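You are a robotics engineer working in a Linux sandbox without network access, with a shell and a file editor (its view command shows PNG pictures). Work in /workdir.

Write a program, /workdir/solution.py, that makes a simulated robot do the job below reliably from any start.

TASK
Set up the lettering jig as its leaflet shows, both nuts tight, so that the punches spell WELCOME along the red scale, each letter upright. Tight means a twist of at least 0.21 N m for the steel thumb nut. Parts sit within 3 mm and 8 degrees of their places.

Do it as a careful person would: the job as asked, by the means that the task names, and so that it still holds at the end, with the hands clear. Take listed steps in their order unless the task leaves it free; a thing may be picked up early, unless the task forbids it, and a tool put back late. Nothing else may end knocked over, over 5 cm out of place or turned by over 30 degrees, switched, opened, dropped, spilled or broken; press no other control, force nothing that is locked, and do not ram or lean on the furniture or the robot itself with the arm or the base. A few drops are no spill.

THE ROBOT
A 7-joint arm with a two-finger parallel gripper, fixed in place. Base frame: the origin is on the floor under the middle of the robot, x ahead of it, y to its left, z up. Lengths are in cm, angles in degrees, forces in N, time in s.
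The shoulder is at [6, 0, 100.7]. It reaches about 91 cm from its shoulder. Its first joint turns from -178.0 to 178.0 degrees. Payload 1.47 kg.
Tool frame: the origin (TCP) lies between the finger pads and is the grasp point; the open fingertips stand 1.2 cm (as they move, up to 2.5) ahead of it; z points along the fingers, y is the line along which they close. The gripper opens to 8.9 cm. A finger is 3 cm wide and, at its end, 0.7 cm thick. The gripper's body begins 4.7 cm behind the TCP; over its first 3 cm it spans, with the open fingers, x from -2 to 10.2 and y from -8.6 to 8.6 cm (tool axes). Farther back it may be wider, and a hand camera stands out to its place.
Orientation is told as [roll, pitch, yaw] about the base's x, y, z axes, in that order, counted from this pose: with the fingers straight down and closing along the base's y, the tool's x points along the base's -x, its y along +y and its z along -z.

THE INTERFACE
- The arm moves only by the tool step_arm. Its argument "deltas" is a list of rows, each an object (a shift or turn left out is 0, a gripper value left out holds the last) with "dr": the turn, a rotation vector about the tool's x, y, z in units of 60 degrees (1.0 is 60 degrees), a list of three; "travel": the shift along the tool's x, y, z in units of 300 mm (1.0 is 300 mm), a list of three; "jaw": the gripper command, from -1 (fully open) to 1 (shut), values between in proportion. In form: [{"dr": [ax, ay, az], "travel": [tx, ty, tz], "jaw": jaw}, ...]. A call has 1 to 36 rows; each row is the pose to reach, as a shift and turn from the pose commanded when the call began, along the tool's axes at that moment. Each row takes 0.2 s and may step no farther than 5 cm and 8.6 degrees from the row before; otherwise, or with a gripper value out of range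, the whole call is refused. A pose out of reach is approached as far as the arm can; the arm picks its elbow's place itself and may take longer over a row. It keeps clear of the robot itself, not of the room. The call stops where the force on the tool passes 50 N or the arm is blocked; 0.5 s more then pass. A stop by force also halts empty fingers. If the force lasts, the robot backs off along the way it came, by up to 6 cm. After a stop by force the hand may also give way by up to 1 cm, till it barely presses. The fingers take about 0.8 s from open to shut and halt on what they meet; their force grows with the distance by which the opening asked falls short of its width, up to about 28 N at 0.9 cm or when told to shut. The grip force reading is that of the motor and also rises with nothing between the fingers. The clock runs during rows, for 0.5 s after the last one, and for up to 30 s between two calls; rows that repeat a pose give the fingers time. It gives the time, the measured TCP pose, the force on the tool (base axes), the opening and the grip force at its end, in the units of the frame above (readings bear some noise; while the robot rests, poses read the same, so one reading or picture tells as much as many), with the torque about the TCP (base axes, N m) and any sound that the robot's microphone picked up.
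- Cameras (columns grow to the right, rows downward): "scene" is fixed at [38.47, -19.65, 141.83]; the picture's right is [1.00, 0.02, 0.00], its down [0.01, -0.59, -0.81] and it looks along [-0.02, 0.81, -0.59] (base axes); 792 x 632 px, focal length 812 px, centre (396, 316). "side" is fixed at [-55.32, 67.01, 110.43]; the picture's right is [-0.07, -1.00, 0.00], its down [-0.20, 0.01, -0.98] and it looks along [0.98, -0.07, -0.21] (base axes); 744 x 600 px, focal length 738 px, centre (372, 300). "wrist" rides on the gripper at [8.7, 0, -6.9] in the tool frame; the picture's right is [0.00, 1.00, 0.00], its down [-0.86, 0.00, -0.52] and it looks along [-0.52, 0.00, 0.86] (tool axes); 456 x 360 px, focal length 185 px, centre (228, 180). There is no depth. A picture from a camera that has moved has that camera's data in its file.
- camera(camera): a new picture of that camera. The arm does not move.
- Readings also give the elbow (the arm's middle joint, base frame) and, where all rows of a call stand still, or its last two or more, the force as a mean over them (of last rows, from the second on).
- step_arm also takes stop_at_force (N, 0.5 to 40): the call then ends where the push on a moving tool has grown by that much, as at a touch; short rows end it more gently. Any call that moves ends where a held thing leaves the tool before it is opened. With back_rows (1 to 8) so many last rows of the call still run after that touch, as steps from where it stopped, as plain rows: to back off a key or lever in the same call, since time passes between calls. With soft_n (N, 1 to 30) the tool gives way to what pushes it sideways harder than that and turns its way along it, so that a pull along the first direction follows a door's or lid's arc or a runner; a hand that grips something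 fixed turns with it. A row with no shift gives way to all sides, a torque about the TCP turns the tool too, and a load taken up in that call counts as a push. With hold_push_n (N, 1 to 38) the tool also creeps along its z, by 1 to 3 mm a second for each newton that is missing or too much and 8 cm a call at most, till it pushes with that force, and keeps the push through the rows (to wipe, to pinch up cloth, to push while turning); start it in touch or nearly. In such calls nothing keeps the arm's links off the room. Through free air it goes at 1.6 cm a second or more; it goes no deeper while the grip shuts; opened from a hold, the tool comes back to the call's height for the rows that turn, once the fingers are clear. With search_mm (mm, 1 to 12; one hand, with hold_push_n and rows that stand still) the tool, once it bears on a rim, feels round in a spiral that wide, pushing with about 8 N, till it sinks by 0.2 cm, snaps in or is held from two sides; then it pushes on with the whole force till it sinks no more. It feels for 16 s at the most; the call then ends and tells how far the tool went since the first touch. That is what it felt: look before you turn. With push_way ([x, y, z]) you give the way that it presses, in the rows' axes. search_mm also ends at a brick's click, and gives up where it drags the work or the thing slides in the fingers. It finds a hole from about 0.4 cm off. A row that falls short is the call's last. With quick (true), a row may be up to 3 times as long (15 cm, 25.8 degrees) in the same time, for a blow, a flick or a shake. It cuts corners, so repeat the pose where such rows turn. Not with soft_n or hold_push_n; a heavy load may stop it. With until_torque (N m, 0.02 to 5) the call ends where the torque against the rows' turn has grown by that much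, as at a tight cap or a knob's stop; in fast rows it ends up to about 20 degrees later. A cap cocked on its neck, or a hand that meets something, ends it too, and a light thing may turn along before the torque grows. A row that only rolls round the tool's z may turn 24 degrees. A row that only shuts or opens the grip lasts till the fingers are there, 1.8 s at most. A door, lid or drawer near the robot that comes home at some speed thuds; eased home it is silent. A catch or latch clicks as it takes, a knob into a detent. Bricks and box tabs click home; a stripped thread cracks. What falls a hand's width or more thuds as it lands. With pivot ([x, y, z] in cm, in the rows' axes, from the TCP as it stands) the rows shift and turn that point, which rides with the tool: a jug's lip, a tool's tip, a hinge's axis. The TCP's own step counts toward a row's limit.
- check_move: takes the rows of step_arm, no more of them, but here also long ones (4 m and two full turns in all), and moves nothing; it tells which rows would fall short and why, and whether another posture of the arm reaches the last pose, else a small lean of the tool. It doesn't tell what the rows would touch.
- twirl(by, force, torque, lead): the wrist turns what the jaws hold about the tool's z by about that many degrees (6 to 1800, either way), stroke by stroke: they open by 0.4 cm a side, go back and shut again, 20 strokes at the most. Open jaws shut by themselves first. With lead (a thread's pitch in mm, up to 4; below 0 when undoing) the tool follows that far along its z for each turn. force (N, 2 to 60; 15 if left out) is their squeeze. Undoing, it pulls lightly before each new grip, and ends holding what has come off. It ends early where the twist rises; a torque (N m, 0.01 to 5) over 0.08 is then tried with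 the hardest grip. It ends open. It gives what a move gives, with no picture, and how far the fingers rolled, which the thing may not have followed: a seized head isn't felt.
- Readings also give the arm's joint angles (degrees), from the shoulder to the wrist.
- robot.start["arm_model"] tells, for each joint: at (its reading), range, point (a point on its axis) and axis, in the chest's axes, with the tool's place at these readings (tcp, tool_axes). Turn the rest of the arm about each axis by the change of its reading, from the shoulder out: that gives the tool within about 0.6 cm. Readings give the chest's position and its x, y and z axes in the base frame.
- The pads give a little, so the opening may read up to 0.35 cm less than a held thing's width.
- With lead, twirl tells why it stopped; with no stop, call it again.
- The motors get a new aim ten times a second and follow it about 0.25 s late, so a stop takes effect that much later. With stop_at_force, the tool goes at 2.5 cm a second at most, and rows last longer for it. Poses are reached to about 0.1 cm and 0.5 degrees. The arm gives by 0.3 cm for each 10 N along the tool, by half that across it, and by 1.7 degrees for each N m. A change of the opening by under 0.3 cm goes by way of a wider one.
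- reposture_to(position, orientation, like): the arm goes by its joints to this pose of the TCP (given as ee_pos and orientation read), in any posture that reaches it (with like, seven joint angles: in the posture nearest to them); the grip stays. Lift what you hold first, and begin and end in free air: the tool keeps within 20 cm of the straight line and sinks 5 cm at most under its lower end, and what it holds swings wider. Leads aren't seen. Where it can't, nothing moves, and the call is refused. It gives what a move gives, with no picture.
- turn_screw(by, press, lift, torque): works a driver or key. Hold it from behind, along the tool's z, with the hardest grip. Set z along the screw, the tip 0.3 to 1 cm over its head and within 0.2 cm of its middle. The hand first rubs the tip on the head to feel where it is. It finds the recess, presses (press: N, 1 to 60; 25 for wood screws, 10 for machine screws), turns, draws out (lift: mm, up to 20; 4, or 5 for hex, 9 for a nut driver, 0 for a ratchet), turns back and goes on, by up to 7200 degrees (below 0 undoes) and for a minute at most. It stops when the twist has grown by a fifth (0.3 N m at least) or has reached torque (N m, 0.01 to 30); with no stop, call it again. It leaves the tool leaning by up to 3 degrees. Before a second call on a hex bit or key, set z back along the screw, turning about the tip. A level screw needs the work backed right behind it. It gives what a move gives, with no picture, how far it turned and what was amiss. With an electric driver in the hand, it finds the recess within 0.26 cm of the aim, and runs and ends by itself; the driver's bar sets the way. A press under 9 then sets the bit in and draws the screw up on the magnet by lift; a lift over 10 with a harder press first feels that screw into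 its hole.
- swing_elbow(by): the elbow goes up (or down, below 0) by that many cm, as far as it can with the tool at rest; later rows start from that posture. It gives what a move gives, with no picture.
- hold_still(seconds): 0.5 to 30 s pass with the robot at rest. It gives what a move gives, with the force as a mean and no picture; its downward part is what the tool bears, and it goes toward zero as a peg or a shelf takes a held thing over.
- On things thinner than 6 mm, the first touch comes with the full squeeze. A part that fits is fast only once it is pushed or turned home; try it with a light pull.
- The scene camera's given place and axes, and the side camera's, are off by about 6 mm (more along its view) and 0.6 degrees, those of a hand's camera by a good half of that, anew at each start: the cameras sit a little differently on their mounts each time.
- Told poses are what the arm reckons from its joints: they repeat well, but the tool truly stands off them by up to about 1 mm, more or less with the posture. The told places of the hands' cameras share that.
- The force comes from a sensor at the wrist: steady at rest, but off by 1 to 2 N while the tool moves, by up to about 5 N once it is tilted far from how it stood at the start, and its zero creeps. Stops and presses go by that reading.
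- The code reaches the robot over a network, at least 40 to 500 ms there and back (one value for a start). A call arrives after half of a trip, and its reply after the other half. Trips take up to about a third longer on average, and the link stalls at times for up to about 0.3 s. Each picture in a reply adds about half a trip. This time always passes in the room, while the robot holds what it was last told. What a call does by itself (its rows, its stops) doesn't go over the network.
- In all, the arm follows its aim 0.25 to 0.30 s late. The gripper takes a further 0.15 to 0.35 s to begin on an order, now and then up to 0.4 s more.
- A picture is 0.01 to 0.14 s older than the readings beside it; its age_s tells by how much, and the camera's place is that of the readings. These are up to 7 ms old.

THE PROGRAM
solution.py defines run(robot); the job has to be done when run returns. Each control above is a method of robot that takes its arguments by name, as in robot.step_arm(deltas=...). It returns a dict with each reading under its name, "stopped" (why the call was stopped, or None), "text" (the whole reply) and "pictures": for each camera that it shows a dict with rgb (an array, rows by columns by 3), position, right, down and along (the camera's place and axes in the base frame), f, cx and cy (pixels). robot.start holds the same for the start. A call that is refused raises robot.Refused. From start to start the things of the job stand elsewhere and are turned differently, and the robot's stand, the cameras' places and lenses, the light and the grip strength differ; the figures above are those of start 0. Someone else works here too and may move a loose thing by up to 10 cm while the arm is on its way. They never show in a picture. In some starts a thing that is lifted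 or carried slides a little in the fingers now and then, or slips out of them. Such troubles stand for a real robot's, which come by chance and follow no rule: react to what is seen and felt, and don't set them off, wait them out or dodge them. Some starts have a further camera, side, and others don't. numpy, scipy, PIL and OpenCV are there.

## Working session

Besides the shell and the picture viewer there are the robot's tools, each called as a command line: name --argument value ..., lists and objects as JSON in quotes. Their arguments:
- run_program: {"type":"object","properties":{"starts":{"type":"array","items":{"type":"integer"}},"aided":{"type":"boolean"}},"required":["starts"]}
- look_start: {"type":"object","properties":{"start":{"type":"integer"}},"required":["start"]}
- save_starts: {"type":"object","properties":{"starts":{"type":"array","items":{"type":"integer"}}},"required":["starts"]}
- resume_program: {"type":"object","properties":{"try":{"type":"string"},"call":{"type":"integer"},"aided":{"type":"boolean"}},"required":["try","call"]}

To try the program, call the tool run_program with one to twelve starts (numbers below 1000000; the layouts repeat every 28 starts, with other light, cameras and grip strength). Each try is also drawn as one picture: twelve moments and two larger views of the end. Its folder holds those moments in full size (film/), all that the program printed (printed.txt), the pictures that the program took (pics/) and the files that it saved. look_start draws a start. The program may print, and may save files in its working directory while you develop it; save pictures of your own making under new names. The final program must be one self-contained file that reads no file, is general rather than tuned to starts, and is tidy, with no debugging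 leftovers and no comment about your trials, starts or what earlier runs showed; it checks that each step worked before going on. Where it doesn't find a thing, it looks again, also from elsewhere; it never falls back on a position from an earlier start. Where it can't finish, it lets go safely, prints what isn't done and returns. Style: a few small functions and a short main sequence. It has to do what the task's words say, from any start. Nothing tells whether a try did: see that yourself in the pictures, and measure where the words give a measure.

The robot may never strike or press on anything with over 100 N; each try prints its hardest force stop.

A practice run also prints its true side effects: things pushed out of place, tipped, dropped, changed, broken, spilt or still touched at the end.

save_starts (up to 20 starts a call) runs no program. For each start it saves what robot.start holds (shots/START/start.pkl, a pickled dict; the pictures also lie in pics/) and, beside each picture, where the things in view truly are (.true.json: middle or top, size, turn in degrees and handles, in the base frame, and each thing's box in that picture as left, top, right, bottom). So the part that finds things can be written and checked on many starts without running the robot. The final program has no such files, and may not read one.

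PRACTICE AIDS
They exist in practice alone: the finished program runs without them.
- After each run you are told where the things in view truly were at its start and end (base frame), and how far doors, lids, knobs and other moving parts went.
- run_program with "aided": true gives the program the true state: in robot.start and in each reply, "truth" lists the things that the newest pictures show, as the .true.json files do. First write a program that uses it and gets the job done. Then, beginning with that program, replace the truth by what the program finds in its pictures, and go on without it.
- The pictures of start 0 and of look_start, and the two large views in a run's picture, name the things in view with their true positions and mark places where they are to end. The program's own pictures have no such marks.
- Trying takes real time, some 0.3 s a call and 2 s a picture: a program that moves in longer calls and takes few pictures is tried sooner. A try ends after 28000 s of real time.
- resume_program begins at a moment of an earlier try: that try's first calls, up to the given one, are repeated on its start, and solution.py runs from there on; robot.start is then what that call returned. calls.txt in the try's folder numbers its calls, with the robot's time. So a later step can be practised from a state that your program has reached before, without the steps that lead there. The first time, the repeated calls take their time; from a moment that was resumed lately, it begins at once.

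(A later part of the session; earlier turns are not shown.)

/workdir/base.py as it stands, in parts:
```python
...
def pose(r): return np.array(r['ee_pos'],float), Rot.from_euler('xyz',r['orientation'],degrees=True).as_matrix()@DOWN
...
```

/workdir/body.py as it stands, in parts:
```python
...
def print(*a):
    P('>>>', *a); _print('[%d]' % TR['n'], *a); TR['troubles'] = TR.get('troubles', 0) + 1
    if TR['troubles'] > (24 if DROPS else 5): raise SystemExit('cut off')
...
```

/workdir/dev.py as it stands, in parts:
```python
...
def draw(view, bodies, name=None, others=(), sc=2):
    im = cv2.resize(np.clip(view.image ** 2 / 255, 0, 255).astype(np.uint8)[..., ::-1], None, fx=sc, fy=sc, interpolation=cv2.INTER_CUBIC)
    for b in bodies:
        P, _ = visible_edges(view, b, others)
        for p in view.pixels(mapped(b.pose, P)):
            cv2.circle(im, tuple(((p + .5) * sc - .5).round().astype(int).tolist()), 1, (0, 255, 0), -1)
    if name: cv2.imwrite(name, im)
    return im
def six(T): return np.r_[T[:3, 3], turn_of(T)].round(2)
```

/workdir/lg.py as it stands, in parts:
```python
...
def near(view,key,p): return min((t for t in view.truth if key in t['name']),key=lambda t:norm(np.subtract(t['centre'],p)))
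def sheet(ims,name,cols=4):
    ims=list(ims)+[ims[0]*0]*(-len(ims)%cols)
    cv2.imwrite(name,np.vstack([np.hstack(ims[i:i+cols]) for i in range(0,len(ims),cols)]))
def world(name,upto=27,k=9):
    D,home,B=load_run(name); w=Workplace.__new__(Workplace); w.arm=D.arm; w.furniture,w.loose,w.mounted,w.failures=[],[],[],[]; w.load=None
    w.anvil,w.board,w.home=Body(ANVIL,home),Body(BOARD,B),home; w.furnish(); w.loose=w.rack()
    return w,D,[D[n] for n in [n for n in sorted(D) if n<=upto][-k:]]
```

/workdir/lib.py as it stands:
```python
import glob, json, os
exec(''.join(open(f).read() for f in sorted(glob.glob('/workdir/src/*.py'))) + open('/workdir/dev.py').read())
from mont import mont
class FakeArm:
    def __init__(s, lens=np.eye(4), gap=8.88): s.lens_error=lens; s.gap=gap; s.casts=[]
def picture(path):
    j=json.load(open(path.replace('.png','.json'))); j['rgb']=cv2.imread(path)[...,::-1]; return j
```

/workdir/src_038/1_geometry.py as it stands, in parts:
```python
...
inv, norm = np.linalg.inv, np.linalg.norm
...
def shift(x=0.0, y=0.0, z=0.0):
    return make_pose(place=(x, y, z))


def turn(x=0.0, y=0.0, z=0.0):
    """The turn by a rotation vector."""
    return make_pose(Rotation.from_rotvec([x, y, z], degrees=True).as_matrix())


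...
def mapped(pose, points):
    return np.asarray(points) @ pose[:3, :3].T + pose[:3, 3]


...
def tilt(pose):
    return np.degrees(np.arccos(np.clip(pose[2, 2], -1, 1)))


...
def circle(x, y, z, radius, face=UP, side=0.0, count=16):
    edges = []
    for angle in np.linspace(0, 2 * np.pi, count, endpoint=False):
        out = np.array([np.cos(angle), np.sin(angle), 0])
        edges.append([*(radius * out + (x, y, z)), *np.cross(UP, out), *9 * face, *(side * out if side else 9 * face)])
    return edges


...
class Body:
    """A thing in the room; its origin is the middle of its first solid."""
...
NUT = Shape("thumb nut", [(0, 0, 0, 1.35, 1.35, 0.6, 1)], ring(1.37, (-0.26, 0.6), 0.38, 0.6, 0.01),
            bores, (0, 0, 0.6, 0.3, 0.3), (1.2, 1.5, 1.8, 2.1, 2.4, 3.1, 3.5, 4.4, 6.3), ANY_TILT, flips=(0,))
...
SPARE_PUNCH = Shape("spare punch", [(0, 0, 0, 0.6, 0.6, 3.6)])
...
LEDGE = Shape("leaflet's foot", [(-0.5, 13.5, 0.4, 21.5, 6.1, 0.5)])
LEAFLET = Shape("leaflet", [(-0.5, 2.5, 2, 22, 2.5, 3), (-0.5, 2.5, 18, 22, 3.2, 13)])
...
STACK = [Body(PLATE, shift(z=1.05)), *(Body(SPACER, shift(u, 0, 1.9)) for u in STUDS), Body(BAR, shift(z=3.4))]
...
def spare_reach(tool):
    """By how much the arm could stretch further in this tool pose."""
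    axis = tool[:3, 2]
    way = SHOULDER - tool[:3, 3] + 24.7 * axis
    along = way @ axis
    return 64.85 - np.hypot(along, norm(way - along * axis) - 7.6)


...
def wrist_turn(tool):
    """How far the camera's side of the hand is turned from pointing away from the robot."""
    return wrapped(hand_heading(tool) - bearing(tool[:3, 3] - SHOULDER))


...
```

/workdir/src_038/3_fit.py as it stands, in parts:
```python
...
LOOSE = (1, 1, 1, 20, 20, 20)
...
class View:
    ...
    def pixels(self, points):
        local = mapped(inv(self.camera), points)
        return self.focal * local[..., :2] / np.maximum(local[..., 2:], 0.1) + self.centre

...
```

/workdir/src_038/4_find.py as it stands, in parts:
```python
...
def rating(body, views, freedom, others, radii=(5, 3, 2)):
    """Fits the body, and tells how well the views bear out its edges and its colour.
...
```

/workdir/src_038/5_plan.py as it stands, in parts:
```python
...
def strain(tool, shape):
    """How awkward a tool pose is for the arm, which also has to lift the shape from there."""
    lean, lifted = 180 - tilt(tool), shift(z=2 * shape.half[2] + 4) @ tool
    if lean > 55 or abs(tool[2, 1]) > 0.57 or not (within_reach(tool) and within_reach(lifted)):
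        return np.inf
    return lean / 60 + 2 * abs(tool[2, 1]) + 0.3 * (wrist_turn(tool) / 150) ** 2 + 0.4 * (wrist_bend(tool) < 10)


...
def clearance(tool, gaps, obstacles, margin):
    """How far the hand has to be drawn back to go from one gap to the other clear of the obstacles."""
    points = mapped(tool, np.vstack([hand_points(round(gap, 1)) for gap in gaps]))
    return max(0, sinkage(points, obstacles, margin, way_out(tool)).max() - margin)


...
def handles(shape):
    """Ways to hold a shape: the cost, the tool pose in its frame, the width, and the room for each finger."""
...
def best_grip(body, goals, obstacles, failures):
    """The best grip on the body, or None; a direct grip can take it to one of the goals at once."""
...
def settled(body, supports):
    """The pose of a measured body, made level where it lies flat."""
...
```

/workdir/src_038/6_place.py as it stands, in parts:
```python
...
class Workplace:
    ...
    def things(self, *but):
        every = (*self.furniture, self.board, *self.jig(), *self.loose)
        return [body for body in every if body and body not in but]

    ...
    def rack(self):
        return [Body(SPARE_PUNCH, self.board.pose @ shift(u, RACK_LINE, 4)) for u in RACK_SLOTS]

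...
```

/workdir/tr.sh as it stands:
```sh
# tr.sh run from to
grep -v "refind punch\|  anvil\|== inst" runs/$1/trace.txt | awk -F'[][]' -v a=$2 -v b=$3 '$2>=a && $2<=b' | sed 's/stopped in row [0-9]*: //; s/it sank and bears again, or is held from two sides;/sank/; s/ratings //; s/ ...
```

run_program --starts '[200,201,202,203,204,205,206,207,208,209]' --aided true

```text
start 200: the program ran to its end; ended at 1941 s after 588 calls; force stops 0; side effects: none; picture: runs/038_start200/film.png
truly, at the start (base frame, cm): blank door plate middle [39.9, 37.1, 75.9], turned -45.0 degrees; blue guide bar middle [44.5, 41.7, 76.6], turned -45.0 degrees; black spacer middle [50.6, 26.5, 75.5], turned 158.0 degrees; black spacer middle [63.4, 23.1, 75.5], turned -45.0 degrees; green letter punch middle [45.8, 50.4, 78.4], turned -45.0 degrees; red letter punch middle [48.9, 47.3, 78.4], turned -45.0 degrees; red letter punch middle [52.0, 44.1, 78.4], turned -45.0 degrees; yellow letter punch middle [55.1, 41.0, 78.4], turned -45.0 degrees; purple letter punch middle [58.3, 37.9, 78.4], turned -45.0 degrees; orange letter punch middle [64.5, 31.7, 78.4], turned -45.0 degrees; blue letter punch middle [67.6, 28.6, 78.4], turned -45.0 degrees; steel thumb nut middle [57.8, 33.6, 75.4], turned -43.0 degrees; steel thumb nut middle [52.0, 19.9, 75.1], turned 74.0 degrees; white letter punch middle [42.7, 53.5, 78.4], turned -45.0 degrees; jig anvil middle [28.3, 64.4, 77.3], turned -45.0 degrees
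truly, at the end (base frame, cm): blank door plate middle [27.1, 62.8, 75.9], turned -36.0 degrees; blue guide bar middle [27.0, 63.0, 78.3], turned -36.0 degrees; black spacer middle [34.6, 57.4, 76.8], turned 86.0 degrees; black spacer middle [19.4, 68.3, 76.8], turned -19.0 degrees; green letter punch middle [27.0, 62.9, 79.7], turned -36.0 degrees; red letter punch middle [23.7, 65.3, 79.7], turned -36.0 degrees; red letter punch middle [31.8, 59.4, 79.7], turned -36.0 degrees; yellow letter punch middle [25.3, 64.1, 79.7], turned -36.0 degrees; purple letter punch middle [30.2, 60.6, 79.7], turned -36.0 degrees; orange letter punch middle [28.6, 61.8, 79.7], turned -36.0 degrees; blue letter punch middle [22.1, 66.4, 79.7], turned -36.0 degrees; steel thumb nut middle [19.4, 68.4, 79.7], turned -20.0 degrees; steel thumb nut middle [34.6, 57.4, 79.7], turned -40.0 degrees; jig anvil middle [27.0, 62.9, 77.3], turned -36.0 degrees; white letter punch middle [42.7, 53.5, 78.4], turned -45.0 degrees; jig leaflet middle [41.7, 78.5, 87.9], turned -45.0 degrees
[60] Trouble: dropped.
[143] Trouble: dropped.
[202] Trouble: dropped.
[292] Trouble: it found no way there; nothing moved.
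[335] Trouble: the part slipped out of the fingers.
[588] The jig is set up.

start 201: the program ran to its end; ended at 1548 s after 454 calls; force stops 0; side effects: none; picture: runs/038_start201/film.png
truly, at the start (base frame, cm): blank door plate middle [32.8, 30.0, 75.9], turned -45.0 degrees; blue guide bar middle [30.7, 24.8, 74.8], turned -43.0 degrees; black spacer middle [48.1, 19.7, 75.5], turned -171.0 degrees; black spacer middle [38.2, 33.5, 75.5], turned 170.0 degrees; green letter punch middle [38.7, 43.3, 78.4], turned -45.0 degrees; red letter punch middle [41.8, 40.2, 78.4], turned -45.0 degrees; red letter punch middle [45.0, 37.1, 78.4], turned -45.0 degrees; yellow letter punch middle [48.1, 34.0, 78.4], turned -45.0 degrees; purple letter punch middle [51.2, 30.9, 78.4], turned -45.0 degrees; orange letter punch middle [57.4, 24.6, 78.4], turned -45.0 degrees; blue letter punch middle [60.5, 21.5, 78.4], turned -45.0 degrees; steel thumb nut middle [43.9, 44.9, 74.7], turned -50.0 degrees; steel thumb nut middle [40.3, 17.0, 74.8], turned -111.0 degrees; white letter punch middle [35.6, 46.4, 78.4], turned -45.0 degrees; jig anvil middle [21.2, 57.3, 77.3], turned -45.0 degrees; punch board middle [43.1, 29.0, 75.5], turned -45.0 degrees
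truly, at the end (base frame, cm): blank door plate middle [21.1, 57.2, 75.9], turned -45.0 degrees; blue guide bar middle [21.1, 57.3, 78.3], turned 135.0 degrees; black spacer middle [14.6, 63.9, 76.8], turned -128.0 degrees; black spacer middle [27.8, 50.7, 76.8], turned 171.0 degrees; green letter punch middle [21.1, 57.3, 79.7], turned -45.0 degrees; red letter punch middle [18.3, 60.2, 79.7], turned -45.0 degrees; red letter punch middle [25.4, 53.1, 79.7], turned -45.0 degrees; yellow letter punch middle [19.7, 58.8, 79.7], turned -45.0 degrees; purple letter punch middle [24.0, 54.5, 79.7], turned -45.0 degrees; orange letter punch middle [22.5, 55.9, 79.7], turned -46.0 degrees; blue letter punch middle [16.9, 61.5, 79.7], turned -45.0 degrees; steel thumb nut middle [14.5, 63.9, 79.7], turned -29.0 degrees; steel thumb nut middle [27.8, 50.6, 79.7], turned -122.0 degrees; jig anvil middle [21.2, 57.3, 77.3], turned -45.0 degrees; white letter punch middle [35.6, 46.4, 78.4], turned -45.0 degrees; jig leaflet middle [34.6, 71.4, 87.9], turned -45.0 degrees
[117] Trouble: the part slipped out of the fingers.
[291] Trouble: the part slipped out of the fingers.
[454] The jig is set up.

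start 202: the program ran to its end; ended at 1545 s after 492 calls; force stops 0; side effects: none; picture: runs/038_start202/film.png
truly, at the start (base frame, cm): blank door plate middle [37.6, 43.3, 75.9], turned -45.0 degrees; blue guide bar middle [42.3, 48.0, 76.6], turned -45.0 degrees; black spacer middle [45.1, 30.8, 75.1], turned -55.0 degrees; black spacer middle [61.2, 29.4, 75.5], turned -45.0 degrees; green letter punch middle [43.5, 56.6, 78.4], turned -45.0 degrees; red letter punch middle [46.7, 53.5, 78.4], turned -45.0 degrees; red letter punch middle [49.8, 50.4, 78.4], turned -45.0 degrees; yellow letter punch middle [52.9, 47.3, 78.4], turned -45.0 degrees; purple letter punch middle [56.0, 44.2, 78.4], turned -45.0 degrees; orange letter punch middle [62.3, 38.0, 78.4], turned -45.0 degrees; blue letter punch middle [65.4, 34.9, 78.4], turned -45.0 degrees; steel thumb nut middle [51.3, 36.6, 75.4], turned 15.0 degrees; steel thumb nut middle [47.5, 23.7, 74.6], turned -162.0 degrees; pink letter punch middle [59.2, 41.1, 78.4], turned -45.0 degrees; punch board middle [48.0, 42.3, 75.5], turned -45.0 degrees; white letter punch middle [40.4, 59.7, 78.4], turned -45.0 degrees
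truly, at the end (base frame, cm): blank door plate middle [24.4, 67.0, 75.9], turned -40.0 degrees; blue guide bar middle [24.4, 67.1, 78.3], turned -40.0 degrees; black spacer middle [31.6, 61.1, 76.8], turned -113.0 degrees; black spacer middle [17.3, 73.1, 76.8], turned -4.0 degrees; green letter punch middle [24.3, 67.2, 79.7], turned -41.0 degrees; red letter punch middle [21.3, 69.7, 79.7], turned -40.0 degrees; red letter punch middle [28.9, 63.3, 79.7], turned -40.0 degrees; yellow letter punch middle [22.8, 68.4, 79.7], turned -41.0 degrees; purple letter punch middle [27.4, 64.6, 79.7], turned -41.0 degrees; orange letter punch middle [25.9, 65.8, 79.7], turned -41.0 degrees; blue letter punch middle [19.7, 71.0, 79.7], turned -40.0 degrees; steel thumb nut middle [17.2, 73.2, 79.7], turned 15.0 degrees; steel thumb nut middle [31.6, 61.0, 79.7], turned -167.0 degrees; jig anvil middle [24.4, 67.1, 77.3], turned -40.0 degrees; white letter punch middle [40.4, 59.7, 78.4], turned -45.0 degrees; jig leaflet middle [38.1, 82.0, 87.9], turned -45.0 degrees
[20] Trouble: the punch board is not to be seen.
[40] Trouble: the punch board is not to be seen.
[179] Trouble: dropped.
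[492] The jig is set up.

start 203: the program ran to its end; ended at 2305 s after 716 calls; force stops 0; side effects: none; picture: runs/038_start203/film.png
truly, at the start (base frame, cm): blank door plate middle [43.6, 41.3, 75.9], turned -45.0 degrees; blue guide bar middle [37.3, 41.5, 75.2], turned 135.0 degrees; black spacer middle [55.2, 32.3, 75.5], turned 124.0 degrees; black spacer middle [59.8, 30.1, 75.5], turned 160.0 degrees; green letter punch middle [49.5, 54.6, 78.4], turned -45.0 degrees; red letter punch middle [52.6, 51.4, 78.4], turned -45.0 degrees; red letter punch middle [55.8, 48.3, 78.4], turned -45.0 degrees; yellow letter punch middle [58.9, 45.2, 78.4], turned -45.0 degrees; purple letter punch middle [62.0, 42.1, 78.4], turned -45.0 degrees; orange letter punch middle [68.2, 35.9, 78.4], turned -45.0 degrees; blue letter punch middle [71.3, 32.7, 78.4], turned -45.0 degrees; steel thumb nut middle [49.7, 25.6, 74.6], turned -158.0 degrees; steel thumb nut middle [67.5, 29.6, 75.4], turned -7.0 degrees
truly, at the end (base frame, cm): blank door plate middle [30.4, 66.2, 75.9], turned -36.0 degrees; blue guide bar middle [30.4, 66.3, 78.3], turned 144.0 degrees; black spacer middle [38.0, 60.8, 76.8], turned -51.0 degrees; black spacer middle [22.7, 71.7, 76.8], turned -100.0 degrees; green letter punch middle [30.4, 66.3, 79.7], turned -36.0 degrees; red letter punch middle [27.2, 68.6, 79.7], turned -36.0 degrees; red letter punch middle [35.2, 62.8, 79.7], turned -36.0 degrees; yellow letter punch middle [28.8, 67.5, 79.7], turned -36.0 degrees; purple letter punch middle [33.7, 63.9, 79.7], turned -36.0 degrees; orange letter punch middle [32.0, 65.2, 79.7], turned -35.0 degrees; blue letter punch middle [25.5, 69.7, 79.7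], turned -36.0 degrees; steel thumb nut middle [22.7, 71.7, 79.7], turned -143.0 degrees; steel thumb nut middle [38.0, 60.8, 79.7], turned 51.0 degrees; jig anvil middle [30.4, 66.2, 77.3], turned -36.0 degrees; white letter punch middle [46.4, 57.7, 78.4], turned -45.0 degrees; jig leaflet middle [45.2, 82.0, 87.9], turned -45.0 degrees
[70] Trouble: the fingers did not get hold.
[106] Trouble: dropped.
[143] Trouble: dropped.
[184] Trouble: the part slipped out of the fingers.
[227] Trouble: dropped.
[280] Trouble: the fingers have no room at the spacer.
[310] Trouble: the fingers have no room at the spacer.
[420] Trouble: dropped.
[457] Trouble: dropped.
[716] The jig is set up.

start 204: the program ran to its end; ended at 1479 s after 424 calls; force stops 0; side effects: none; picture: runs/038_start204/film.png
truly, at the start (base frame, cm): blank door plate middle [39.9, 30.0, 75.9], turned -45.0 degrees; blue guide bar middle [44.5, 34.7, 76.6], turned -45.0 degrees; black spacer middle [59.7, 12.8, 75.5], turned -179.0 degrees; black spacer middle [44.3, 19.0, 74.7], turned 137.0 degrees; green letter punch middle [45.8, 43.3, 78.4], turned -45.0 degrees; red letter punch middle [48.9, 40.2, 78.4], turned -45.0 degrees; red letter punch middle [52.0, 37.1, 78.4], turned -45.0 degrees; yellow letter punch middle [55.1, 34.0, 78.4], turned -45.0 degrees; purple letter punch middle [58.3, 30.9, 78.4], turned -45.0 degrees; orange letter punch middle [64.5, 24.6, 78.4], turned -45.0 degrees; blue letter punch middle [67.6, 21.5, 78.4], turned -45.0 degrees; steel thumb nut middle [52.1, 41.9, 75.0], turned -48.0 degrees; steel thumb nut middle [51.3, 10.4, 74.6], turned -130.0 degrees; pink letter punch middle [61.4, 27.7, 78.4], turned -45.0 degrees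; punch board middle [50.2, 29.0, 75.5], turned -45.0 degrees
truly, at the end (base frame, cm): blank door plate middle [28.3, 57.3, 75.9], turned 135.0 degrees; blue guide bar middle [28.3, 57.2, 78.3], turned 135.0 degrees; black spacer middle [21.6, 63.9, 76.8], turned -127.0 degrees; black spacer middle [34.9, 50.6, 76.8], turned 172.0 degrees; green letter punch middle [28.2, 57.2, 79.7], turned -45.0 degrees; red letter punch middle [25.4, 60.1, 79.7], turned -45.0 degrees; red letter punch middle [32.5, 52.9, 79.7], turned -45.0 degrees; yellow letter punch middle [26.9, 58.7, 79.7], turned -45.0 degrees; purple letter punch middle [31.1, 54.4, 79.7], turned -45.0 degrees; orange letter punch middle [29.7, 55.8, 79.7], turned -45.0 degrees; blue letter punch middle [24.0, 61.5, 79.7], turned -45.0 degrees; steel thumb nut middle [21.6, 63.9, 79.7], turned -82.0 degrees; steel thumb nut middle [34.9, 50.6, 79.7], turned -122.0 degrees; jig anvil middle [28.2, 57.2, 77.3], turned -45.0 degrees; white letter punch middle [42.7, 46.4, 78.4], turned -45.0 degrees; jig leaflet middle [41.7, 71.4, 87.9], turned -45.0 degrees
[144] Trouble: the part slipped out of the fingers.
[424] The jig is set up.

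start 205: the program ran to its end; ended at 1450 s after 426 calls; force stops 0; side effects: none; picture: runs/038_start205/film.png
truly, at the start (base frame, cm): blank door plate middle [61.4, -6.6, 75.9], turned -93.0 degrees; blue guide bar middle [68.0, -6.9, 76.6], turned -93.0 degrees; black spacer middle [70.2, -32.3, 75.5], turned 35.0 degrees; black spacer middle [62.1, -20.8, 75.5], turned 4.0 degrees; green letter punch middle [75.3, -2.0, 78.4], turned -93.0 degrees; red letter punch middle [75.1, -6.4, 78.4], turned -93.0 degrees; red letter punch middle [74.9, -10.8, 78.4], turned -93.0 degrees; yellow letter punch middle [74.7, -15.2, 78.4], turned -93.0 degrees; purple letter punch middle [74.5, -19.6, 78.4], turned -93.0 degrees; orange letter punch middle [74.1, -28.4, 78.4], turned -93.0 degrees; blue letter punch middle [73.9, -32.8, 78.4], turned -93.0 degrees; steel thumb nut middle [69.4, -26.5, 75.4], turned -48.0 degrees; steel thumb nut middle [60.9, -28.8, 75.4], turned 162.0 degrees; white letter punch middle [75.5, 2.3, 78.4], turned -93.0 degrees; punch board middle [67.7, -14.9, 75.5], turned -93.0 degrees; jig anvil middle [70.5, 20.5, 77.3], turned -90.0 degrees
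truly, at the end (base frame, cm): blank door plate middle [69.6, 20.2, 75.9], turned 94.0 degrees; blue guide bar middle [69.6, 20.4, 78.3], turned 94.0 degrees; black spacer middle [70.2, 10.9, 76.8], turned 47.0 degrees; black spacer middle [69.0, 29.7, 76.8], turned 44.0 degrees; green letter punch middle [69.6, 20.4, 79.7], turned -86.0 degrees; red letter punch middle [69.3, 24.4, 79.7], turned -86.0 degrees; red letter punch middle [70.0, 14.4, 79.7], turned -86.0 degrees; yellow letter punch middle [69.4, 22.3, 79.7], turned -86.0 degrees; purple letter punch middle [69.8, 16.4, 79.7], turned -86.0 degrees; orange letter punch middle [69.7, 18.3, 79.7], turned -86.0 degrees; blue letter punch middle [69.2, 26.3, 79.7], turned -86.0 degrees; steel thumb nut middle [70.3, 10.9, 79.7], turned -68.0 degrees; steel thumb nut middle [69.0, 29.7, 79.7], turned -163.0 degrees; jig anvil middle [69.6, 20.3, 77.3], turned -86.0 degrees; white letter punch middle [75.5, 2.3, 78.4], turned -93.0 degrees; jig leaflet middle [90.0, 21.0, 87.9], turned -90.0 degrees
[153] Trouble: dropped.
[426] The jig is set up.

start 206: the program ran to its end; ended at 1551 s after 480 calls; force stops 0; side effects: none; picture: runs/038_start206/film.png
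truly, at the start (base frame, cm): blank door plate middle [39.9, 37.1, 75.9], turned -45.0 degrees; blue guide bar middle [47.8, 36.4, 76.6], turned -44.0 degrees; black spacer middle [52.7, 24.1, 75.5], turned -59.0 degrees; black spacer middle [60.9, 42.2, 74.7], turned -74.0 degrees; green letter punch middle [45.8, 50.4, 78.4], turned -45.0 degrees; red letter punch middle [48.9, 47.3, 78.4], turned -45.0 degrees; red letter punch middle [52.0, 44.1, 78.4], turned -45.0 degrees; yellow letter punch middle [55.1, 41.0, 78.4], turned -45.0 degrees; purple letter punch middle [58.3, 37.9, 78.4], turned -45.0 degrees; orange letter punch middle [64.5, 31.7, 78.4], turned -45.0 degrees; blue letter punch middle [67.6, 28.6, 78.4], turned -45.0 degrees; steel thumb nut middle [48.1, 53.0, 74.8], turned 125.0 degrees; steel thumb nut middle [44.7, 24.7, 74.6], turned 47.0 degrees; pink letter punch middle [61.4, 34.8, 78.4], turned -45.0 degrees; punch board middle [50.2, 36.1, 75.5], turned -45.0 degrees
truly, at the end (base frame, cm): blank door plate middle [26.8, 62.6, 75.9], turned -34.0 degrees; blue guide bar middle [26.8, 62.6, 78.3], turned 146.0 degrees; black spacer middle [34.6, 57.2, 76.8], turned -12.0 degrees; black spacer middle [19.1, 67.9, 76.8], turned -60.0 degrees; green letter punch middle [45.8, 50.4, 78.4], turned -45.0 degrees; red letter punch middle [48.9, 47.3, 78.4], turned -45.0 degrees; red letter punch middle [52.0, 44.1, 78.4], turned -45.0 degrees; yellow letter punch middle [55.1, 41.0, 78.4], turned -45.0 degrees; purple letter punch middle [58.3, 37.9, 78.4], turned -45.0 degrees; orange letter punch middle [64.5, 31.7, 78.4], turned -45.0 degrees; blue letter punch middle [67.6, 28.6, 78.4], turned -45.0 degrees; steel thumb nut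 middle [48.1, 53.0, 74.8], turned 125.0 degrees; steel thumb nut middle [44.7, 24.7, 74.6], turned 47.0 degrees; jig anvil middle [26.9, 62.6, 77.3], turned -34.0 degrees; white letter punch middle [42.7, 53.5, 78.4], turned -45.0 degrees; jig leaflet middle [41.7, 78.5, 87.9], turned -45.0 degrees
[64] Trouble: the part slipped out of the fingers.
[107] Trouble: dropped.
[209] Trouble: the fingers have no room at the thumb nut.
[239] Trouble: the fingers have no room at the thumb nut.
[269] Trouble: the fingers have no room at the thumb nut.
[299] Trouble: the fingers have no room at the thumb nut.
[329] Trouble: the fingers have no room at the thumb nut.
[359] Trouble: the fingers have no room at the thumb nut.
[389] Trouble: the fingers have no room at the thumb nut.
[419] Trouble: the fingers have no room at the thumb nut.
[449] Trouble: the fingers have no room at the thumb nut.
[479] Trouble: the fingers have no room at the thumb nut.
[480] Not done: set the thumb nut; set the thumb nut; tighten a thumb nut; tighten a thumb nut; tighten a thumb nut; set the punch W; set the punch E; set the punch L; set the punch C; set the punch O; set the punch M; set the punch E

start 207: the program ran to its end; ended at 2497 s after 832 calls; force stops 0; side effects: none; picture: runs/038_start207/film.png
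truly, at the start (base frame, cm): blank door plate middle [32.8, 37.1, 75.9], turned -45.0 degrees; blue guide bar middle [37.5, 41.7, 76.6], turned -45.0 degrees; black spacer middle [49.6, 20.9, 75.5], turned -56.0 degrees; black spacer middle [49.0, 34.3, 75.5], turned 121.0 degrees; green letter punch middle [38.7, 50.3, 78.4], turned -45.0 degrees; red letter punch middle [41.9, 47.2, 78.4], turned -45.0 degrees; red letter punch middle [45.0, 44.1, 78.4], turned -45.0 degrees; yellow letter punch middle [48.1, 41.0, 78.4], turned -45.0 degrees; purple letter punch middle [51.2, 37.9, 78.4], turned -45.0 degrees; orange letter punch middle [57.4, 31.7, 78.4], turned -45.0 degrees; blue letter punch middle [60.5, 28.6, 78.4], turned -45.0 degrees; steel thumb nut middle [48.4, 46.5, 74.6], turned 8.0 degrees; steel thumb nut middle [41.8, 20.3, 74.6], turned -169.0 degrees; pink letter punch middle [54.3, 34.8, 78.4], turned -45.0 degrees; punch board middle [43.1, 36.1, 75.5], turned -45.0 degrees; white letter punch middle [35.6, 53.5, 78.4], turned -45.0 degrees
truly, at the end (base frame, cm): blank door plate middle [20.5, 63.2, 75.9], turned -40.0 degrees; blue guide bar middle [20.5, 63.3, 78.3], turned -40.0 degrees; black spacer middle [13.3, 69.4, 76.8], turned -35.0 degrees; black spacer middle [27.7, 57.3, 76.8], turned 139.0 degrees; green letter punch middle [20.5, 63.3, 79.7], turned -40.0 degrees; red letter punch middle [25.1, 59.5, 79.7], turned -40.0 degrees; red letter punch middle [17.4, 65.8, 79.7], turned -40.0 degrees; yellow letter punch middle [19.0, 64.6, 79.7], turned -41.0 degrees; purple letter punch middle [23.5, 60.8, 79.7], turned -40.0 degrees; orange letter punch middle [22.0, 62.0, 79.7], turned -40.0 degrees; blue letter punch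 middle [15.9, 67.2, 79.7], turned -40.0 degrees; steel thumb nut middle [13.3, 69.4, 79.7], turned -30.0 degrees; steel thumb nut middle [27.6, 57.3, 79.7], turned 105.0 degrees; jig anvil middle [20.4, 63.3, 77.3], turned -40.0 degrees; white letter punch middle [35.6, 53.5, 78.4], turned -45.0 degrees; jig leaflet middle [34.6, 78.5, 87.9], turned -45.0 degrees
[112] Trouble: dropped.
[243] Trouble: dropped.
[280] Trouble: the part slipped out of the fingers.
[317] Trouble: dropped.
[443] Trouble: the part slipped out of the fingers.
[552] Trouble: the part slipped out of the fingers.
[637] Trouble: no punch E is to be seen.
[661] Trouble: no punch E is to be seen.
[685] Trouble: no punch E is to be seen.
[709] Trouble: no punch E is to be seen.
[762] Trouble: dropped.
[832] The jig is set up.

start 208: the program ran to its end; ended at 1777 s after 530 calls; force stops 0; side effects: none; picture: runs/038_start208/film.png
truly, at the start (base frame, cm): blank door plate middle [31.4, 37.3, 75.9], turned -44.0 degrees; blue guide bar middle [36.0, 42.0, 76.6], turned -44.0 degrees; black spacer middle [53.5, 44.0, 74.7], turned -59.0 degrees; black spacer middle [45.8, 21.3, 75.5], turned 74.0 degrees; green letter punch middle [37.0, 50.7, 78.4], turned -44.0 degrees; red letter punch middle [40.2, 47.7, 78.4], turned -44.0 degrees; red letter punch middle [43.4, 44.6, 78.4], turned -44.0 degrees; yellow letter punch middle [46.6, 41.6, 78.4], turned -44.0 degrees; purple letter punch middle [49.8, 38.5, 78.4], turned -44.0 degrees; orange letter punch middle [56.1, 32.5, 78.4], turned -44.0 degrees; blue letter punch middle [59.3, 29.4, 78.4], turned -44.0 degrees; steel thumb nut middle [42.8, 26.1, 75.4], turned 139.0 degrees; steel thumb nut middle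 [49.0, 17.7, 75.4], turned 85.0 degrees; jig anvil middle [21.2, 64.3, 77.3], turned -45.0 degrees; white letter punch middle [33.9, 53.7, 78.4], turned -44.0 degrees
truly, at the end (base frame, cm): blank door plate middle [20.7, 63.4, 75.9], turned -40.0 degrees; blue guide bar middle [20.6, 63.4, 78.3], turned -40.0 degrees; black spacer middle [13.4, 69.5, 76.8], turned -18.0 degrees; black spacer middle [27.8, 57.3, 76.8], turned -102.0 degrees; green letter punch middle [20.5, 63.5, 79.7], turned -40.0 degrees; red letter punch middle [17.5, 66.1, 79.7], turned -40.0 degrees; red letter punch middle [25.2, 59.6, 79.7], turned -40.0 degrees; yellow letter punch middle [19.0, 64.8, 79.7], turned -40.0 degrees; purple letter punch middle [23.6, 60.9, 79.7], turned -40.0 degrees; orange letter punch middle [22.1, 62.2, 79.7], turned -41.0 degrees; blue letter punch middle [16.0, 67.3, 79.7], turned -41.0 degrees; steel thumb nut middle [13.4, 69.4, 79.7], turned 166.0 degrees; steel thumb nut middle [27.8, 57.3, 79.7], turned 170.0 degrees; white letter punch middle [33.9, 53.7, 78.4], turned -44.0 degrees; jig anvil middle [20.6, 63.4, 77.3], turned -40.0 degrees; jig leaflet middle [34.6, 78.5, 87.9], turned -45.0 degrees
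[84] Trouble: dropped.
[185] Trouble: the thumb nut is no longer where it was.
[245] Trouble: dropped.
[282] Trouble: dropped.
[530] The jig is set up.

start 209: the program ran to its end; ended at 1701 s after 523 calls; force stops 0; side effects: none; picture: runs/038_start209/film.png
truly, at the start (base frame, cm): blank door plate middle [37.2, 39.8, 75.9], turned -39.0 degrees; blue guide bar middle [44.2, 38.6, 76.6], turned 141.0 degrees; black spacer middle [49.0, 28.8, 75.5], turned -177.0 degrees; black spacer middle [65.5, 38.8, 75.1], turned -138.0 degrees; green letter punch middle [41.6, 53.7, 78.4], turned -39.0 degrees; red letter punch middle [45.0, 50.9, 78.4], turned -39.0 degrees; red letter punch middle [48.5, 48.2, 78.4], turned -39.0 degrees; yellow letter punch middle [51.9, 45.4, 78.4], turned -39.0 degrees; purple letter punch middle [55.3, 42.7, 78.4], turned -39.0 degrees; orange letter punch middle [62.2, 37.2, 78.4], turned -39.0 degrees; blue letter punch middle [65.7, 34.4, 78.4], turned -39.0 degrees; steel thumb nut middle [55.0, 36.9, 75.4], turned -19.0 degrees; steel thumb nut middle [55.2, 25.9, 75.4], turned 9.0 degrees; white letter punch middle [38.1, 56.4, 78.4], turned -39.0 degrees; punch board middle [47.5, 39.9, 75.5], turned -39.0 degrees; pink letter punch middle [58.8, 39.9, 78.4], turned -39.0 degrees
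truly, at the end (base frame, cm): blank door plate middle [24.6, 66.9, 75.9], turned -41.0 degrees; blue guide bar middle [24.7, 66.8, 78.3], turned -42.0 degrees; black spacer middle [17.6, 73.1, 76.8], turned -140.0 degrees; green letter punch middle [24.7, 66.8, 79.7], turned -42.0 degrees; red letter punch middle [21.7, 69.5, 79.7], turned -42.0 degrees; red letter punch middle [29.2, 62.8, 79.7], turned -42.0 degrees; yellow letter punch middle [23.2, 68.2, 79.7], turned -42.0 degrees; purple letter punch middle [27.7, 64.2, 79.7], turned -42.0 degrees; orange letter punch middle [26.2, 65.5, 79.7], turned -42.0 degrees; blue letter punch middle [20.3, 70.8, 79.7], turned -42.0 degrees; steel thumb nut middle [31.7, 60.7, 79.7], turned -42.0 degrees; steel thumb nut middle [17.6, 73.1, 79.7], turned 105.0 degrees; jig anvil middle [24.7, 66.9, 77.3], turned -41.0 degrees; white letter punch middle [38.1, 56.4, 78.4], turned -39.0 degrees; jig leaflet middle [38.1, 82.0, 87.9], turned -45.0 degrees; punch board middle [47.5, 39.9, 75.5], turned -39.0 degrees
[167] Trouble: dropped.
[204] Trouble: dropped.
[523] The jig is set up.
```

```bash
cd /workdir; sh tr.sh 038_start206 185 275 170; echo; sh tr.sh 038_start206 30 40 220; echo ==202; sh tr.sh 038_start202 0 80 200; grep "refind punch" runs/038_start202/trace.txt | head -5 | cut -c1-200
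```

```text
[188] closed gap 3.2 off [-0.02 0.01 -0.03] F [-0.4 -0.4 0.9] hover [0.8]
[192] load [0.04 0.03 -0.05 -0.02 -0.28 -0.13] err[-0.06 -0.02 -0.03] tilt 0/1
[195] search [0.07 -0.07 -2.33] z 82.61 sank 
[196] lower True drop 0.00 [0.01 -0.05 0.05] [-0.19 0.61 0.27] F [0.2 -0.7 -1.4]
[203] inspect guide bar True [-35.3 2.2 3.8] 0.85 0.85 1 err[-0.07 0.08 -0.08] tilt 0/0 in anvil [-0.09 -0.05 3.32 0 0 -179.29]
[209] inspect thumb nut True [-13.4 10.5 0.5] 0.86 0.86 1 err[-0.07 0.02 0.14] tilt 18/13 
[209] grip thumb nut None
[209] grip thumb nut None
[209] grip thumb nut None
[209] grip thumb nut None
[209] grip thumb nut None
[209] >>> Trouble: the fingers have no room at the thumb nut.
[233] refind anvil 0.61 [0.26 -2.24 0. 0 0. 10.75] [np.float64(69.3), np.float64(64.1)] 
[233] stock -CEELM-OW [('nut', -13.4, 10.5, 0.5, 17), ('nut', 4.1, -12.0, 0.3, 3)]
[239] inspect thumb nut True [-13.4 10.5 0.5] 0.8 0.8 1 err[-0.07 0.02 0.09] tilt 18/13 
[239] grip thumb nut None
[239] grip thumb nut None
[239] grip thumb nut None
[239] grip thumb nut None
[239] grip thumb nut None
[239] >>> Trouble: the fingers have no room at the thumb nut.
[263] refind anvil 0.59 [0.3 -2.24 0. 0 0. 11.2 ] [np.float64(69.2), np.float64(64.1)] 
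[263] stock -CEELM-OW [('nut', -13.5, 10.5, 0.5, 19), ('nut', 4.1, -12.0, 0.3, 3)]
[269] inspect thumb nut True [-13.4 10.5 0.5] 0.86 0.86 1 err[-0.09 0.04 0.09] tilt 19/13 
[269] grip thumb nut None
[269] grip thumb nut None
[269] grip thumb nut None
[269] grip thumb nut None
[269] grip thumb nut None
[269] >>> Trouble: the fingers have no room at the thumb nut.

[34] stock -CEELM-OW [('ate', -8.1, -6.6, 1.6, 3), ('bar', -1.9, -1.5, 2.2, 0), ('cer', 10.3, -6.7, 1.1, 1), ('nut', -13.5, 10.5, 0.5, 18), ('nut', 4.1, -12.0, 0.3, 4), ('cer', 3.2, 11.9, 0.3, 1)]
[37] rise -0.07 level 74.06 [16. -9. 2.8] [-0.3 -0.5 0.4] [0.15 0.2 -0.06 -0.11 -0.26 -0.16]
[37] survey lens [0.14 0.16 -0.02 -0.14 -0.23 -0.15] anvil [28.2 64.47 74.9 0. 0 -45.31] board [50.14 36.17 74.4 0.01 0.02 -45.01]
[40] closed gap 0.82 off [0.08 -0.06 0.06] F [-2.6 0.9 0. ] hover []
==202
[20] >>> Trouble: the punch board is not to be seen.
[20] REPOSE [85.5, 48.8, 22.9, 53.9, -22.9, 46.3, 9.5] None
[22] REPOSE [34.2, 2.4, -1.3, 99.8, 0.3, 55.7, -0.3] None
[24] REPOSE [45.5, 2.3, 11.6, 99.9, -0.3, 55.7, 0.1] None
[40] >>> Trouble: the punch board is not to be seen.
[40] REPOSE [83.0, 50.1, 28.4, 53.1, -28.1, 47.5, 11.3] None
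[42] REPOSE [34.0, 2.3, -1.3, 99.7, 0.4, 56.1, -0.4] None
[44] REPOSE [45.6, 2.5, 11.9, 99.6, -1.1, 55.9, 0.7] None
[74] stock -CEELM-OW [('ate', -8.1, -6.6, 1.6, 2), ('bar', -8.0, -0.0, 2.2, 0), ('cer', 18.4, 0.2, 1.2, 2), ('cer', 6.0, -10.3, 0.8, 34), ('nut', 6.3, -1.8, 1.2, 6), ('nut', 12.7, -13.6, 0.4, 3)]
[77] rise -0.10 level 74.11 [12. -7. 2.7] [0. 0.2 -0.1] [0.02 -0.34 -0.47 0.24 0.23 -0.21]
[77] survey lens [0.01 -0.41 -0.38 0.18 0.24 -0.21] anvil [24.9 67.91 74.92 0 0 -45.08] board [48.15 42.29 74.4 0.01 0.02 -44.84]
[80] closed gap 0.8 off [-0.06 -0.09 0.07] F [-1.7 0.4 0. ] hover []
[16] refind punch board 0.41 [0. 0. 0. 0. 0. 0.] [np.float64(60.8), np.float64(60.6)] err[-0.07  0.56 -0.07] tilt 0/0
[20] refind punch board 0.03 [0. 0. 0. 0. 0. 0.] [np.float64(102.6), np.float64(88.2)] 
[36] refind punch board 0.40 [ 0.  0.  0.  0.  0. -0.] [np.float64(60.8), np.float64(60.6)] err[-0.08  0.58  0.  ] tilt 0/0
[40] refind punch board 0.03 [-0.  0.  0.  0.  0.  0.] [np.float64(102.8), np.float64(88.2)] 
[56] refind punch board 0.61 [ 0.  0.  0.  0.  0. -0.] [np.float64(60.4), np.float64(60.4)] err[ 0.12 -0.02 -1.08] tilt 0/0
```

```bash
cd /workdir && cat > t53.py <<'E'
from lg import *
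w,D,vs=world('038_start206',209,3); w.mounted=list(STACK)
w.anvil.pose=w.home@shift(.26,-2.24)@turn(z=10.75)
w.loose=w.rack()
t=near(vs[-1],'nut',(48.1,53,74.8)); b=Body(NUT,shift(*t['centre'])); print(rating(b,vs,LOOSE,w.things())); b.pose=settled(b,w.things())
for name,obs in (('all',w.things()),('no ledge',[o for o in w.things() if o.shape is not LEDGE]),('no leaflet',[o for o in w.things() if o.shape is not LEAFLET]),('neither',[o for o in w.things() if o.shape not in (LEDGE,LEAFLET)]),('no punches',[o for o in w.things() if o.shape is not SPARE_PUNCH])):
    g=best_grip(b,[],obs,[]); print(name,g and (g.cost,g.opening,180-tilt(g.tool),wrist_turn(g.tool),spare_reach(g.tool),mapped(inv(w.board.pose),g.tool[:3,3]),(inv(w.board.pose)@g.tool)[:3,1]))
ims=[]
for v in vs:
    im=draw(v,[b],sc=1)
    for o in w.furniture[1:]:
        for p in v.pixels(mapped(o.pose,o.shape.points)): cv2.circle(im,tuple(np.clip(p,-999,999).astype(int).tolist()),0,(0,0,255),-1)
    ims.append(im)
sheet(ims,'pics/a.png',3)
E
python3 t53.py; grep -h -A3 "inspect thumb nut True \[-13" runs/03[12]_*/trace.txt | cut -c1-170
```

```text
0.8639150142669678
all None
no ledge None
no leaflet (np.float64(1.2097581639032882), np.float64(4.1), np.float64(2.7057381171204042), np.float64(0.47097614839410085), np.float64(5.0223414868974245), array([-13.42,  11.14,   2.91]), array([ 0.99,  0.12, -0.03]))
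neither (np.float64(0.8682670538012245), np.float64(4.1), np.float64(5.630198093240352), np.float64(-14.06075853428888), np.float64(1.3403206505465661), array([-13.35,  11.47,   2.62]), array([ 0.99, -0.13,  0.03]))
no punches (np.float64(2.852002298859884), np.float64(3.3000000000000003), np.float64(17.20508172082043), np.float64(0.48323803757682526), np.float64(11.711253966175882), array([-13.33,  10.47,   3.21]), array([ 0.99,  0.12, -0.03]))
```

View /workdir/pics/a.png

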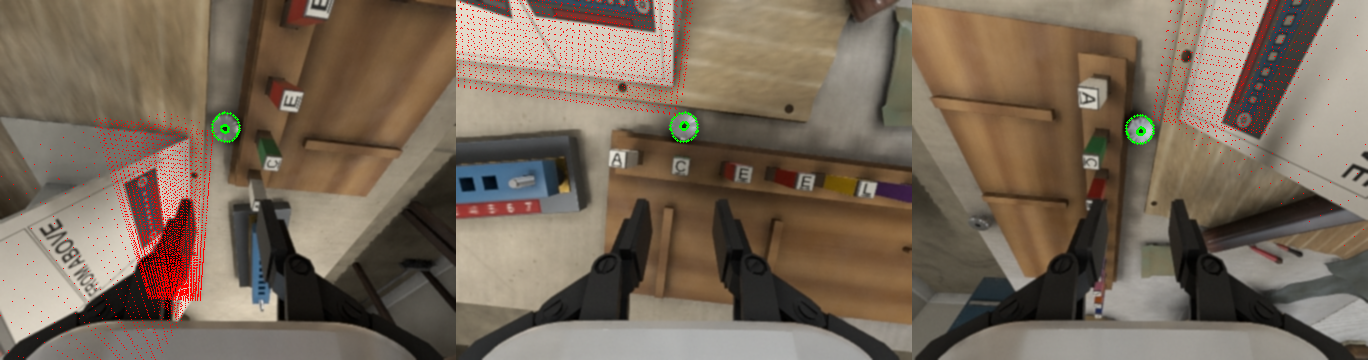

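```bash
cd /workdir && cat > t54.py <<'E'
from lg import *
w,D,vs=world('038_start206',209,3); w.mounted=list(STACK)
w.anvil.pose=w.home@shift(.26,-2.24)@turn(z=10.75)
w.loose=w.rack()
t=near(vs[-1],'nut',(48.1,53,74.8)); b=Body(NUT,shift(*t['centre'])); rating(b,vs,LOOSE,w.things()); b.pose=settled(b,w.things())
print(six(inv(w.board.pose)@b.pose))
rows=[]
for frame,(cost,handle,width,room) in itertools.product(NUT.turns,handles(NUT)):
    tool=b.pose@frame@handle
    if strain(tool,NUT)==np.inf or width<2: continue
    cl={}
    for o in w.things():
        c=clearance(tool,(width,width+2*room),[o],0.54*room); k=o.shape.name[:9]; cl[k]=max(cl.get(k,0),c)
    rows.append((max(cl.values()),{k:round(v,1) for k,v in cl.items() if v>0},round(180-tilt(tool)),round(wrist_turn(tool)),room,(inv(w.board.pose)@tool)[:3,3].round(1),(inv(w.board.pose)@tool)[:3,2].round(2)))
for r in sorted(rows,key=lambda r:r[0])[:14]: print(*r[1:])
print()
for r in sorted([r for r in rows if 'leaflet' not in r[1] and 'spare pun' not in r[1]],key=lambda r:r[0])[:5]: print(*r[1:])
L=[t for v in vs for t in v.truth if 'leaflet' in t['name']]; print(L[:1])
E
python3 t54.py
```

```text
[ -13.41   10.51    0.49   -8.55  -12.73 -112.27]
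{"leaflet's": np.float64(0.7), 'punch boa': np.float64(2.2), 'spare pun': np.float64(1.9)} 7 -29 0.3 [-13.5  10.7   2.6] [ 0.05 -0.11 -0.99]
{"leaflet's": np.float64(0.7), 'leaflet': np.float64(1.4), 'punch boa': np.float64(2.3), 'spare pun': np.float64(1.6)} 9 -44 0.3 [-13.3  11.1   2.7] [ 0.16 -0.02 -0.99]
{"leaflet's": np.float64(0.6), 'punch boa': np.float64(2.3), 'spare pun': np.float64(1.9)} 7 -29 0.7 [-13.5  10.7   2.6] [ 0.05 -0.11 -0.99]
{"leaflet's": np.float64(0.5), 'punch boa': np.float64(2.3), 'spare pun': np.float64(2.1)} 6 -29 0.3 [-13.4  11.1   2.7] [ 0.1   0.02 -0.99]
{"leaflet's": np.float64(0.5), 'punch boa': np.float64(2.3), 'spare pun': np.float64(2.1)} 6 -29 0.7 [-13.4  11.1   2.7] [ 0.1   0.02 -0.99]
{"leaflet's": np.float64(0.4), 'punch boa': np.float64(2.4), 'spare pun': np.float64(2.2)} 12 -29 0.3 [-13.5  10.8   2.8] [ 0.15  0.14 -0.98]
{"leaflet's": np.float64(0.5), 'punch boa': np.float64(2.4), 'spare pun': np.float64(2.6)} 12 -29 0.7 [-13.5  10.8   2.8] [ 0.15  0.14 -0.98]
{"leaflet's": np.float64(0.2), 'leaflet': np.float64(2.6), 'punch boa': np.float64(2.7), 'spare pun': np.float64(2.7)} 10 -14 0.3 [-13.5  10.    2.6] [ 0.05  0.16 -0.99]
{"leaflet's": np.float64(0.5), 'punch boa': np.float64(2.4), 'spare pun': np.float64(2.7)} 6 -29 0.3 [-13.7  10.4   2.7] [ 0.1   0.02 -0.99]
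{"leaflet's": np.float64(0.0), 'punch boa': np.float64(1.0), 'spare pun': np.float64(2.9)} 17 -14 0.3 [-13.5  10.5   2.8] [ 0.07  0.29 -0.96]
{'bench': np.float64(0.7), "leaflet's": np.float64(0.2), 'punch boa': np.float64(2.8), 'spare pun': np.float64(3.0)} 31 76 0.3 [-12.2  10.8   2.3] [-0.5  -0.13 -0.86]
{'bench': np.float64(0.7), "leaflet's": np.float64(0.2), 'punch boa': np.float64(2.8), 'spare pun': np.float64(3.0)} 31 -104 0.3 [-12.2  10.8   2.3] [-0.5  -0.13 -0.86]
{'bench': np.float64(0.4), 'punch boa': np.float64(2.5), 'spare pun': np.float64(3.0)} 38 76 0.3 [-12.5  10.9   2.6] [-0.6  -0.1  -0.79]
{'bench': np.float64(0.3), "leaflet's": np.float64(0.3), 'punch boa': np.float64(2.4), 'spare pun': np.float64(3.1)} 31 -104 0.7 [-12.8  10.9   2.7] [-0.5  -0.13 -0.86]

[]
```

```bash
cd /workdir && ls -d runs/*_start10 runs/*_start38 runs/*_start66 runs/*_start94 2>/dev/null; for d in runs/*_start10 runs/*_start38; do echo $d; grep -h -i "nut" $d/trace.txt 2>/dev/null | head -12 | cut -c1-170; done; ls shots | tr '\n' ' '
```

```text
runs/030_start10
runs/030_start10
[26] stock -CEELM-OW [('ate', -8.1, -6.6, 1.6, 4), ('bar', -1.9, -1.5, 2.2, 1), ('cer', 10.3, -6.8, 1.1, 1), ('nut', 4.1, -12.0, 0.3, 6), ('cer', 3.2, 11.8, 0.3, 0), ('nu
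[173] inspect thumb nut True [  4.1 -12.    0.2] ratings 0.78 0.78 1 err[-0.09 -0.05 -0.05] tilt 0/0  
[173] grip thumb nut cost 0.35 direct True open 4.1 lean 0 wrist 13 spare 26.6 hold [ 0.   -0.    2.17] cpu 1
[191] inspect thumb nut True [-44.7   1.1   6.2] ratings 0.85 0.85 1 err[-0.08 -0.01  0.07] tilt 8/0  in anvil [ -9.47   0.06   5.73   5.98   4.94 -40.51]
[191] == installed thumb nut
[197] inspect thumb nut True [-13.4  10.5   0.5] ratings 0.83 0.83 1 err[-0.03 -0.06  0.12] tilt 13/13  
[197] grip thumb nut cost 2.90 direct True open 3.3 lean 7 wrist -25 spare 1.2 hold [-0.72 -0.    2.73] cpu 5
[231] stock -CEELM--W [('nut', -12.4, 10.5, 0.6, 14)]
[237] inspect thumb nut True [-12.4  10.5   0.5] ratings 0.77 0.77 1 err[-0.12 -0.01  0.1 ] tilt 13/13  
[237] grip thumb nut cost 2.55 direct True open 4.1 lean 3 wrist -14 spare 4.8 hold [-0.72  0.    2.42] cpu 5
[255] inspect thumb nut True [-26.1   4.    6.2] ratings 0.76 0.76 1 err[-0.14 -0.03  0.07] tilt 3/0  in anvil [  9.44  -0.05   5.73   1.72   2.18 -49.15]
[255] == installed thumb nut
runs/*_start38
0 1 10 11 12 13 14 15 16 17 18 19 2 20 21 22 23 24 25 26 27 28 29 3 30 31 32 33 34 35 36 37 38 39 4 5 6 7 8 9 
```

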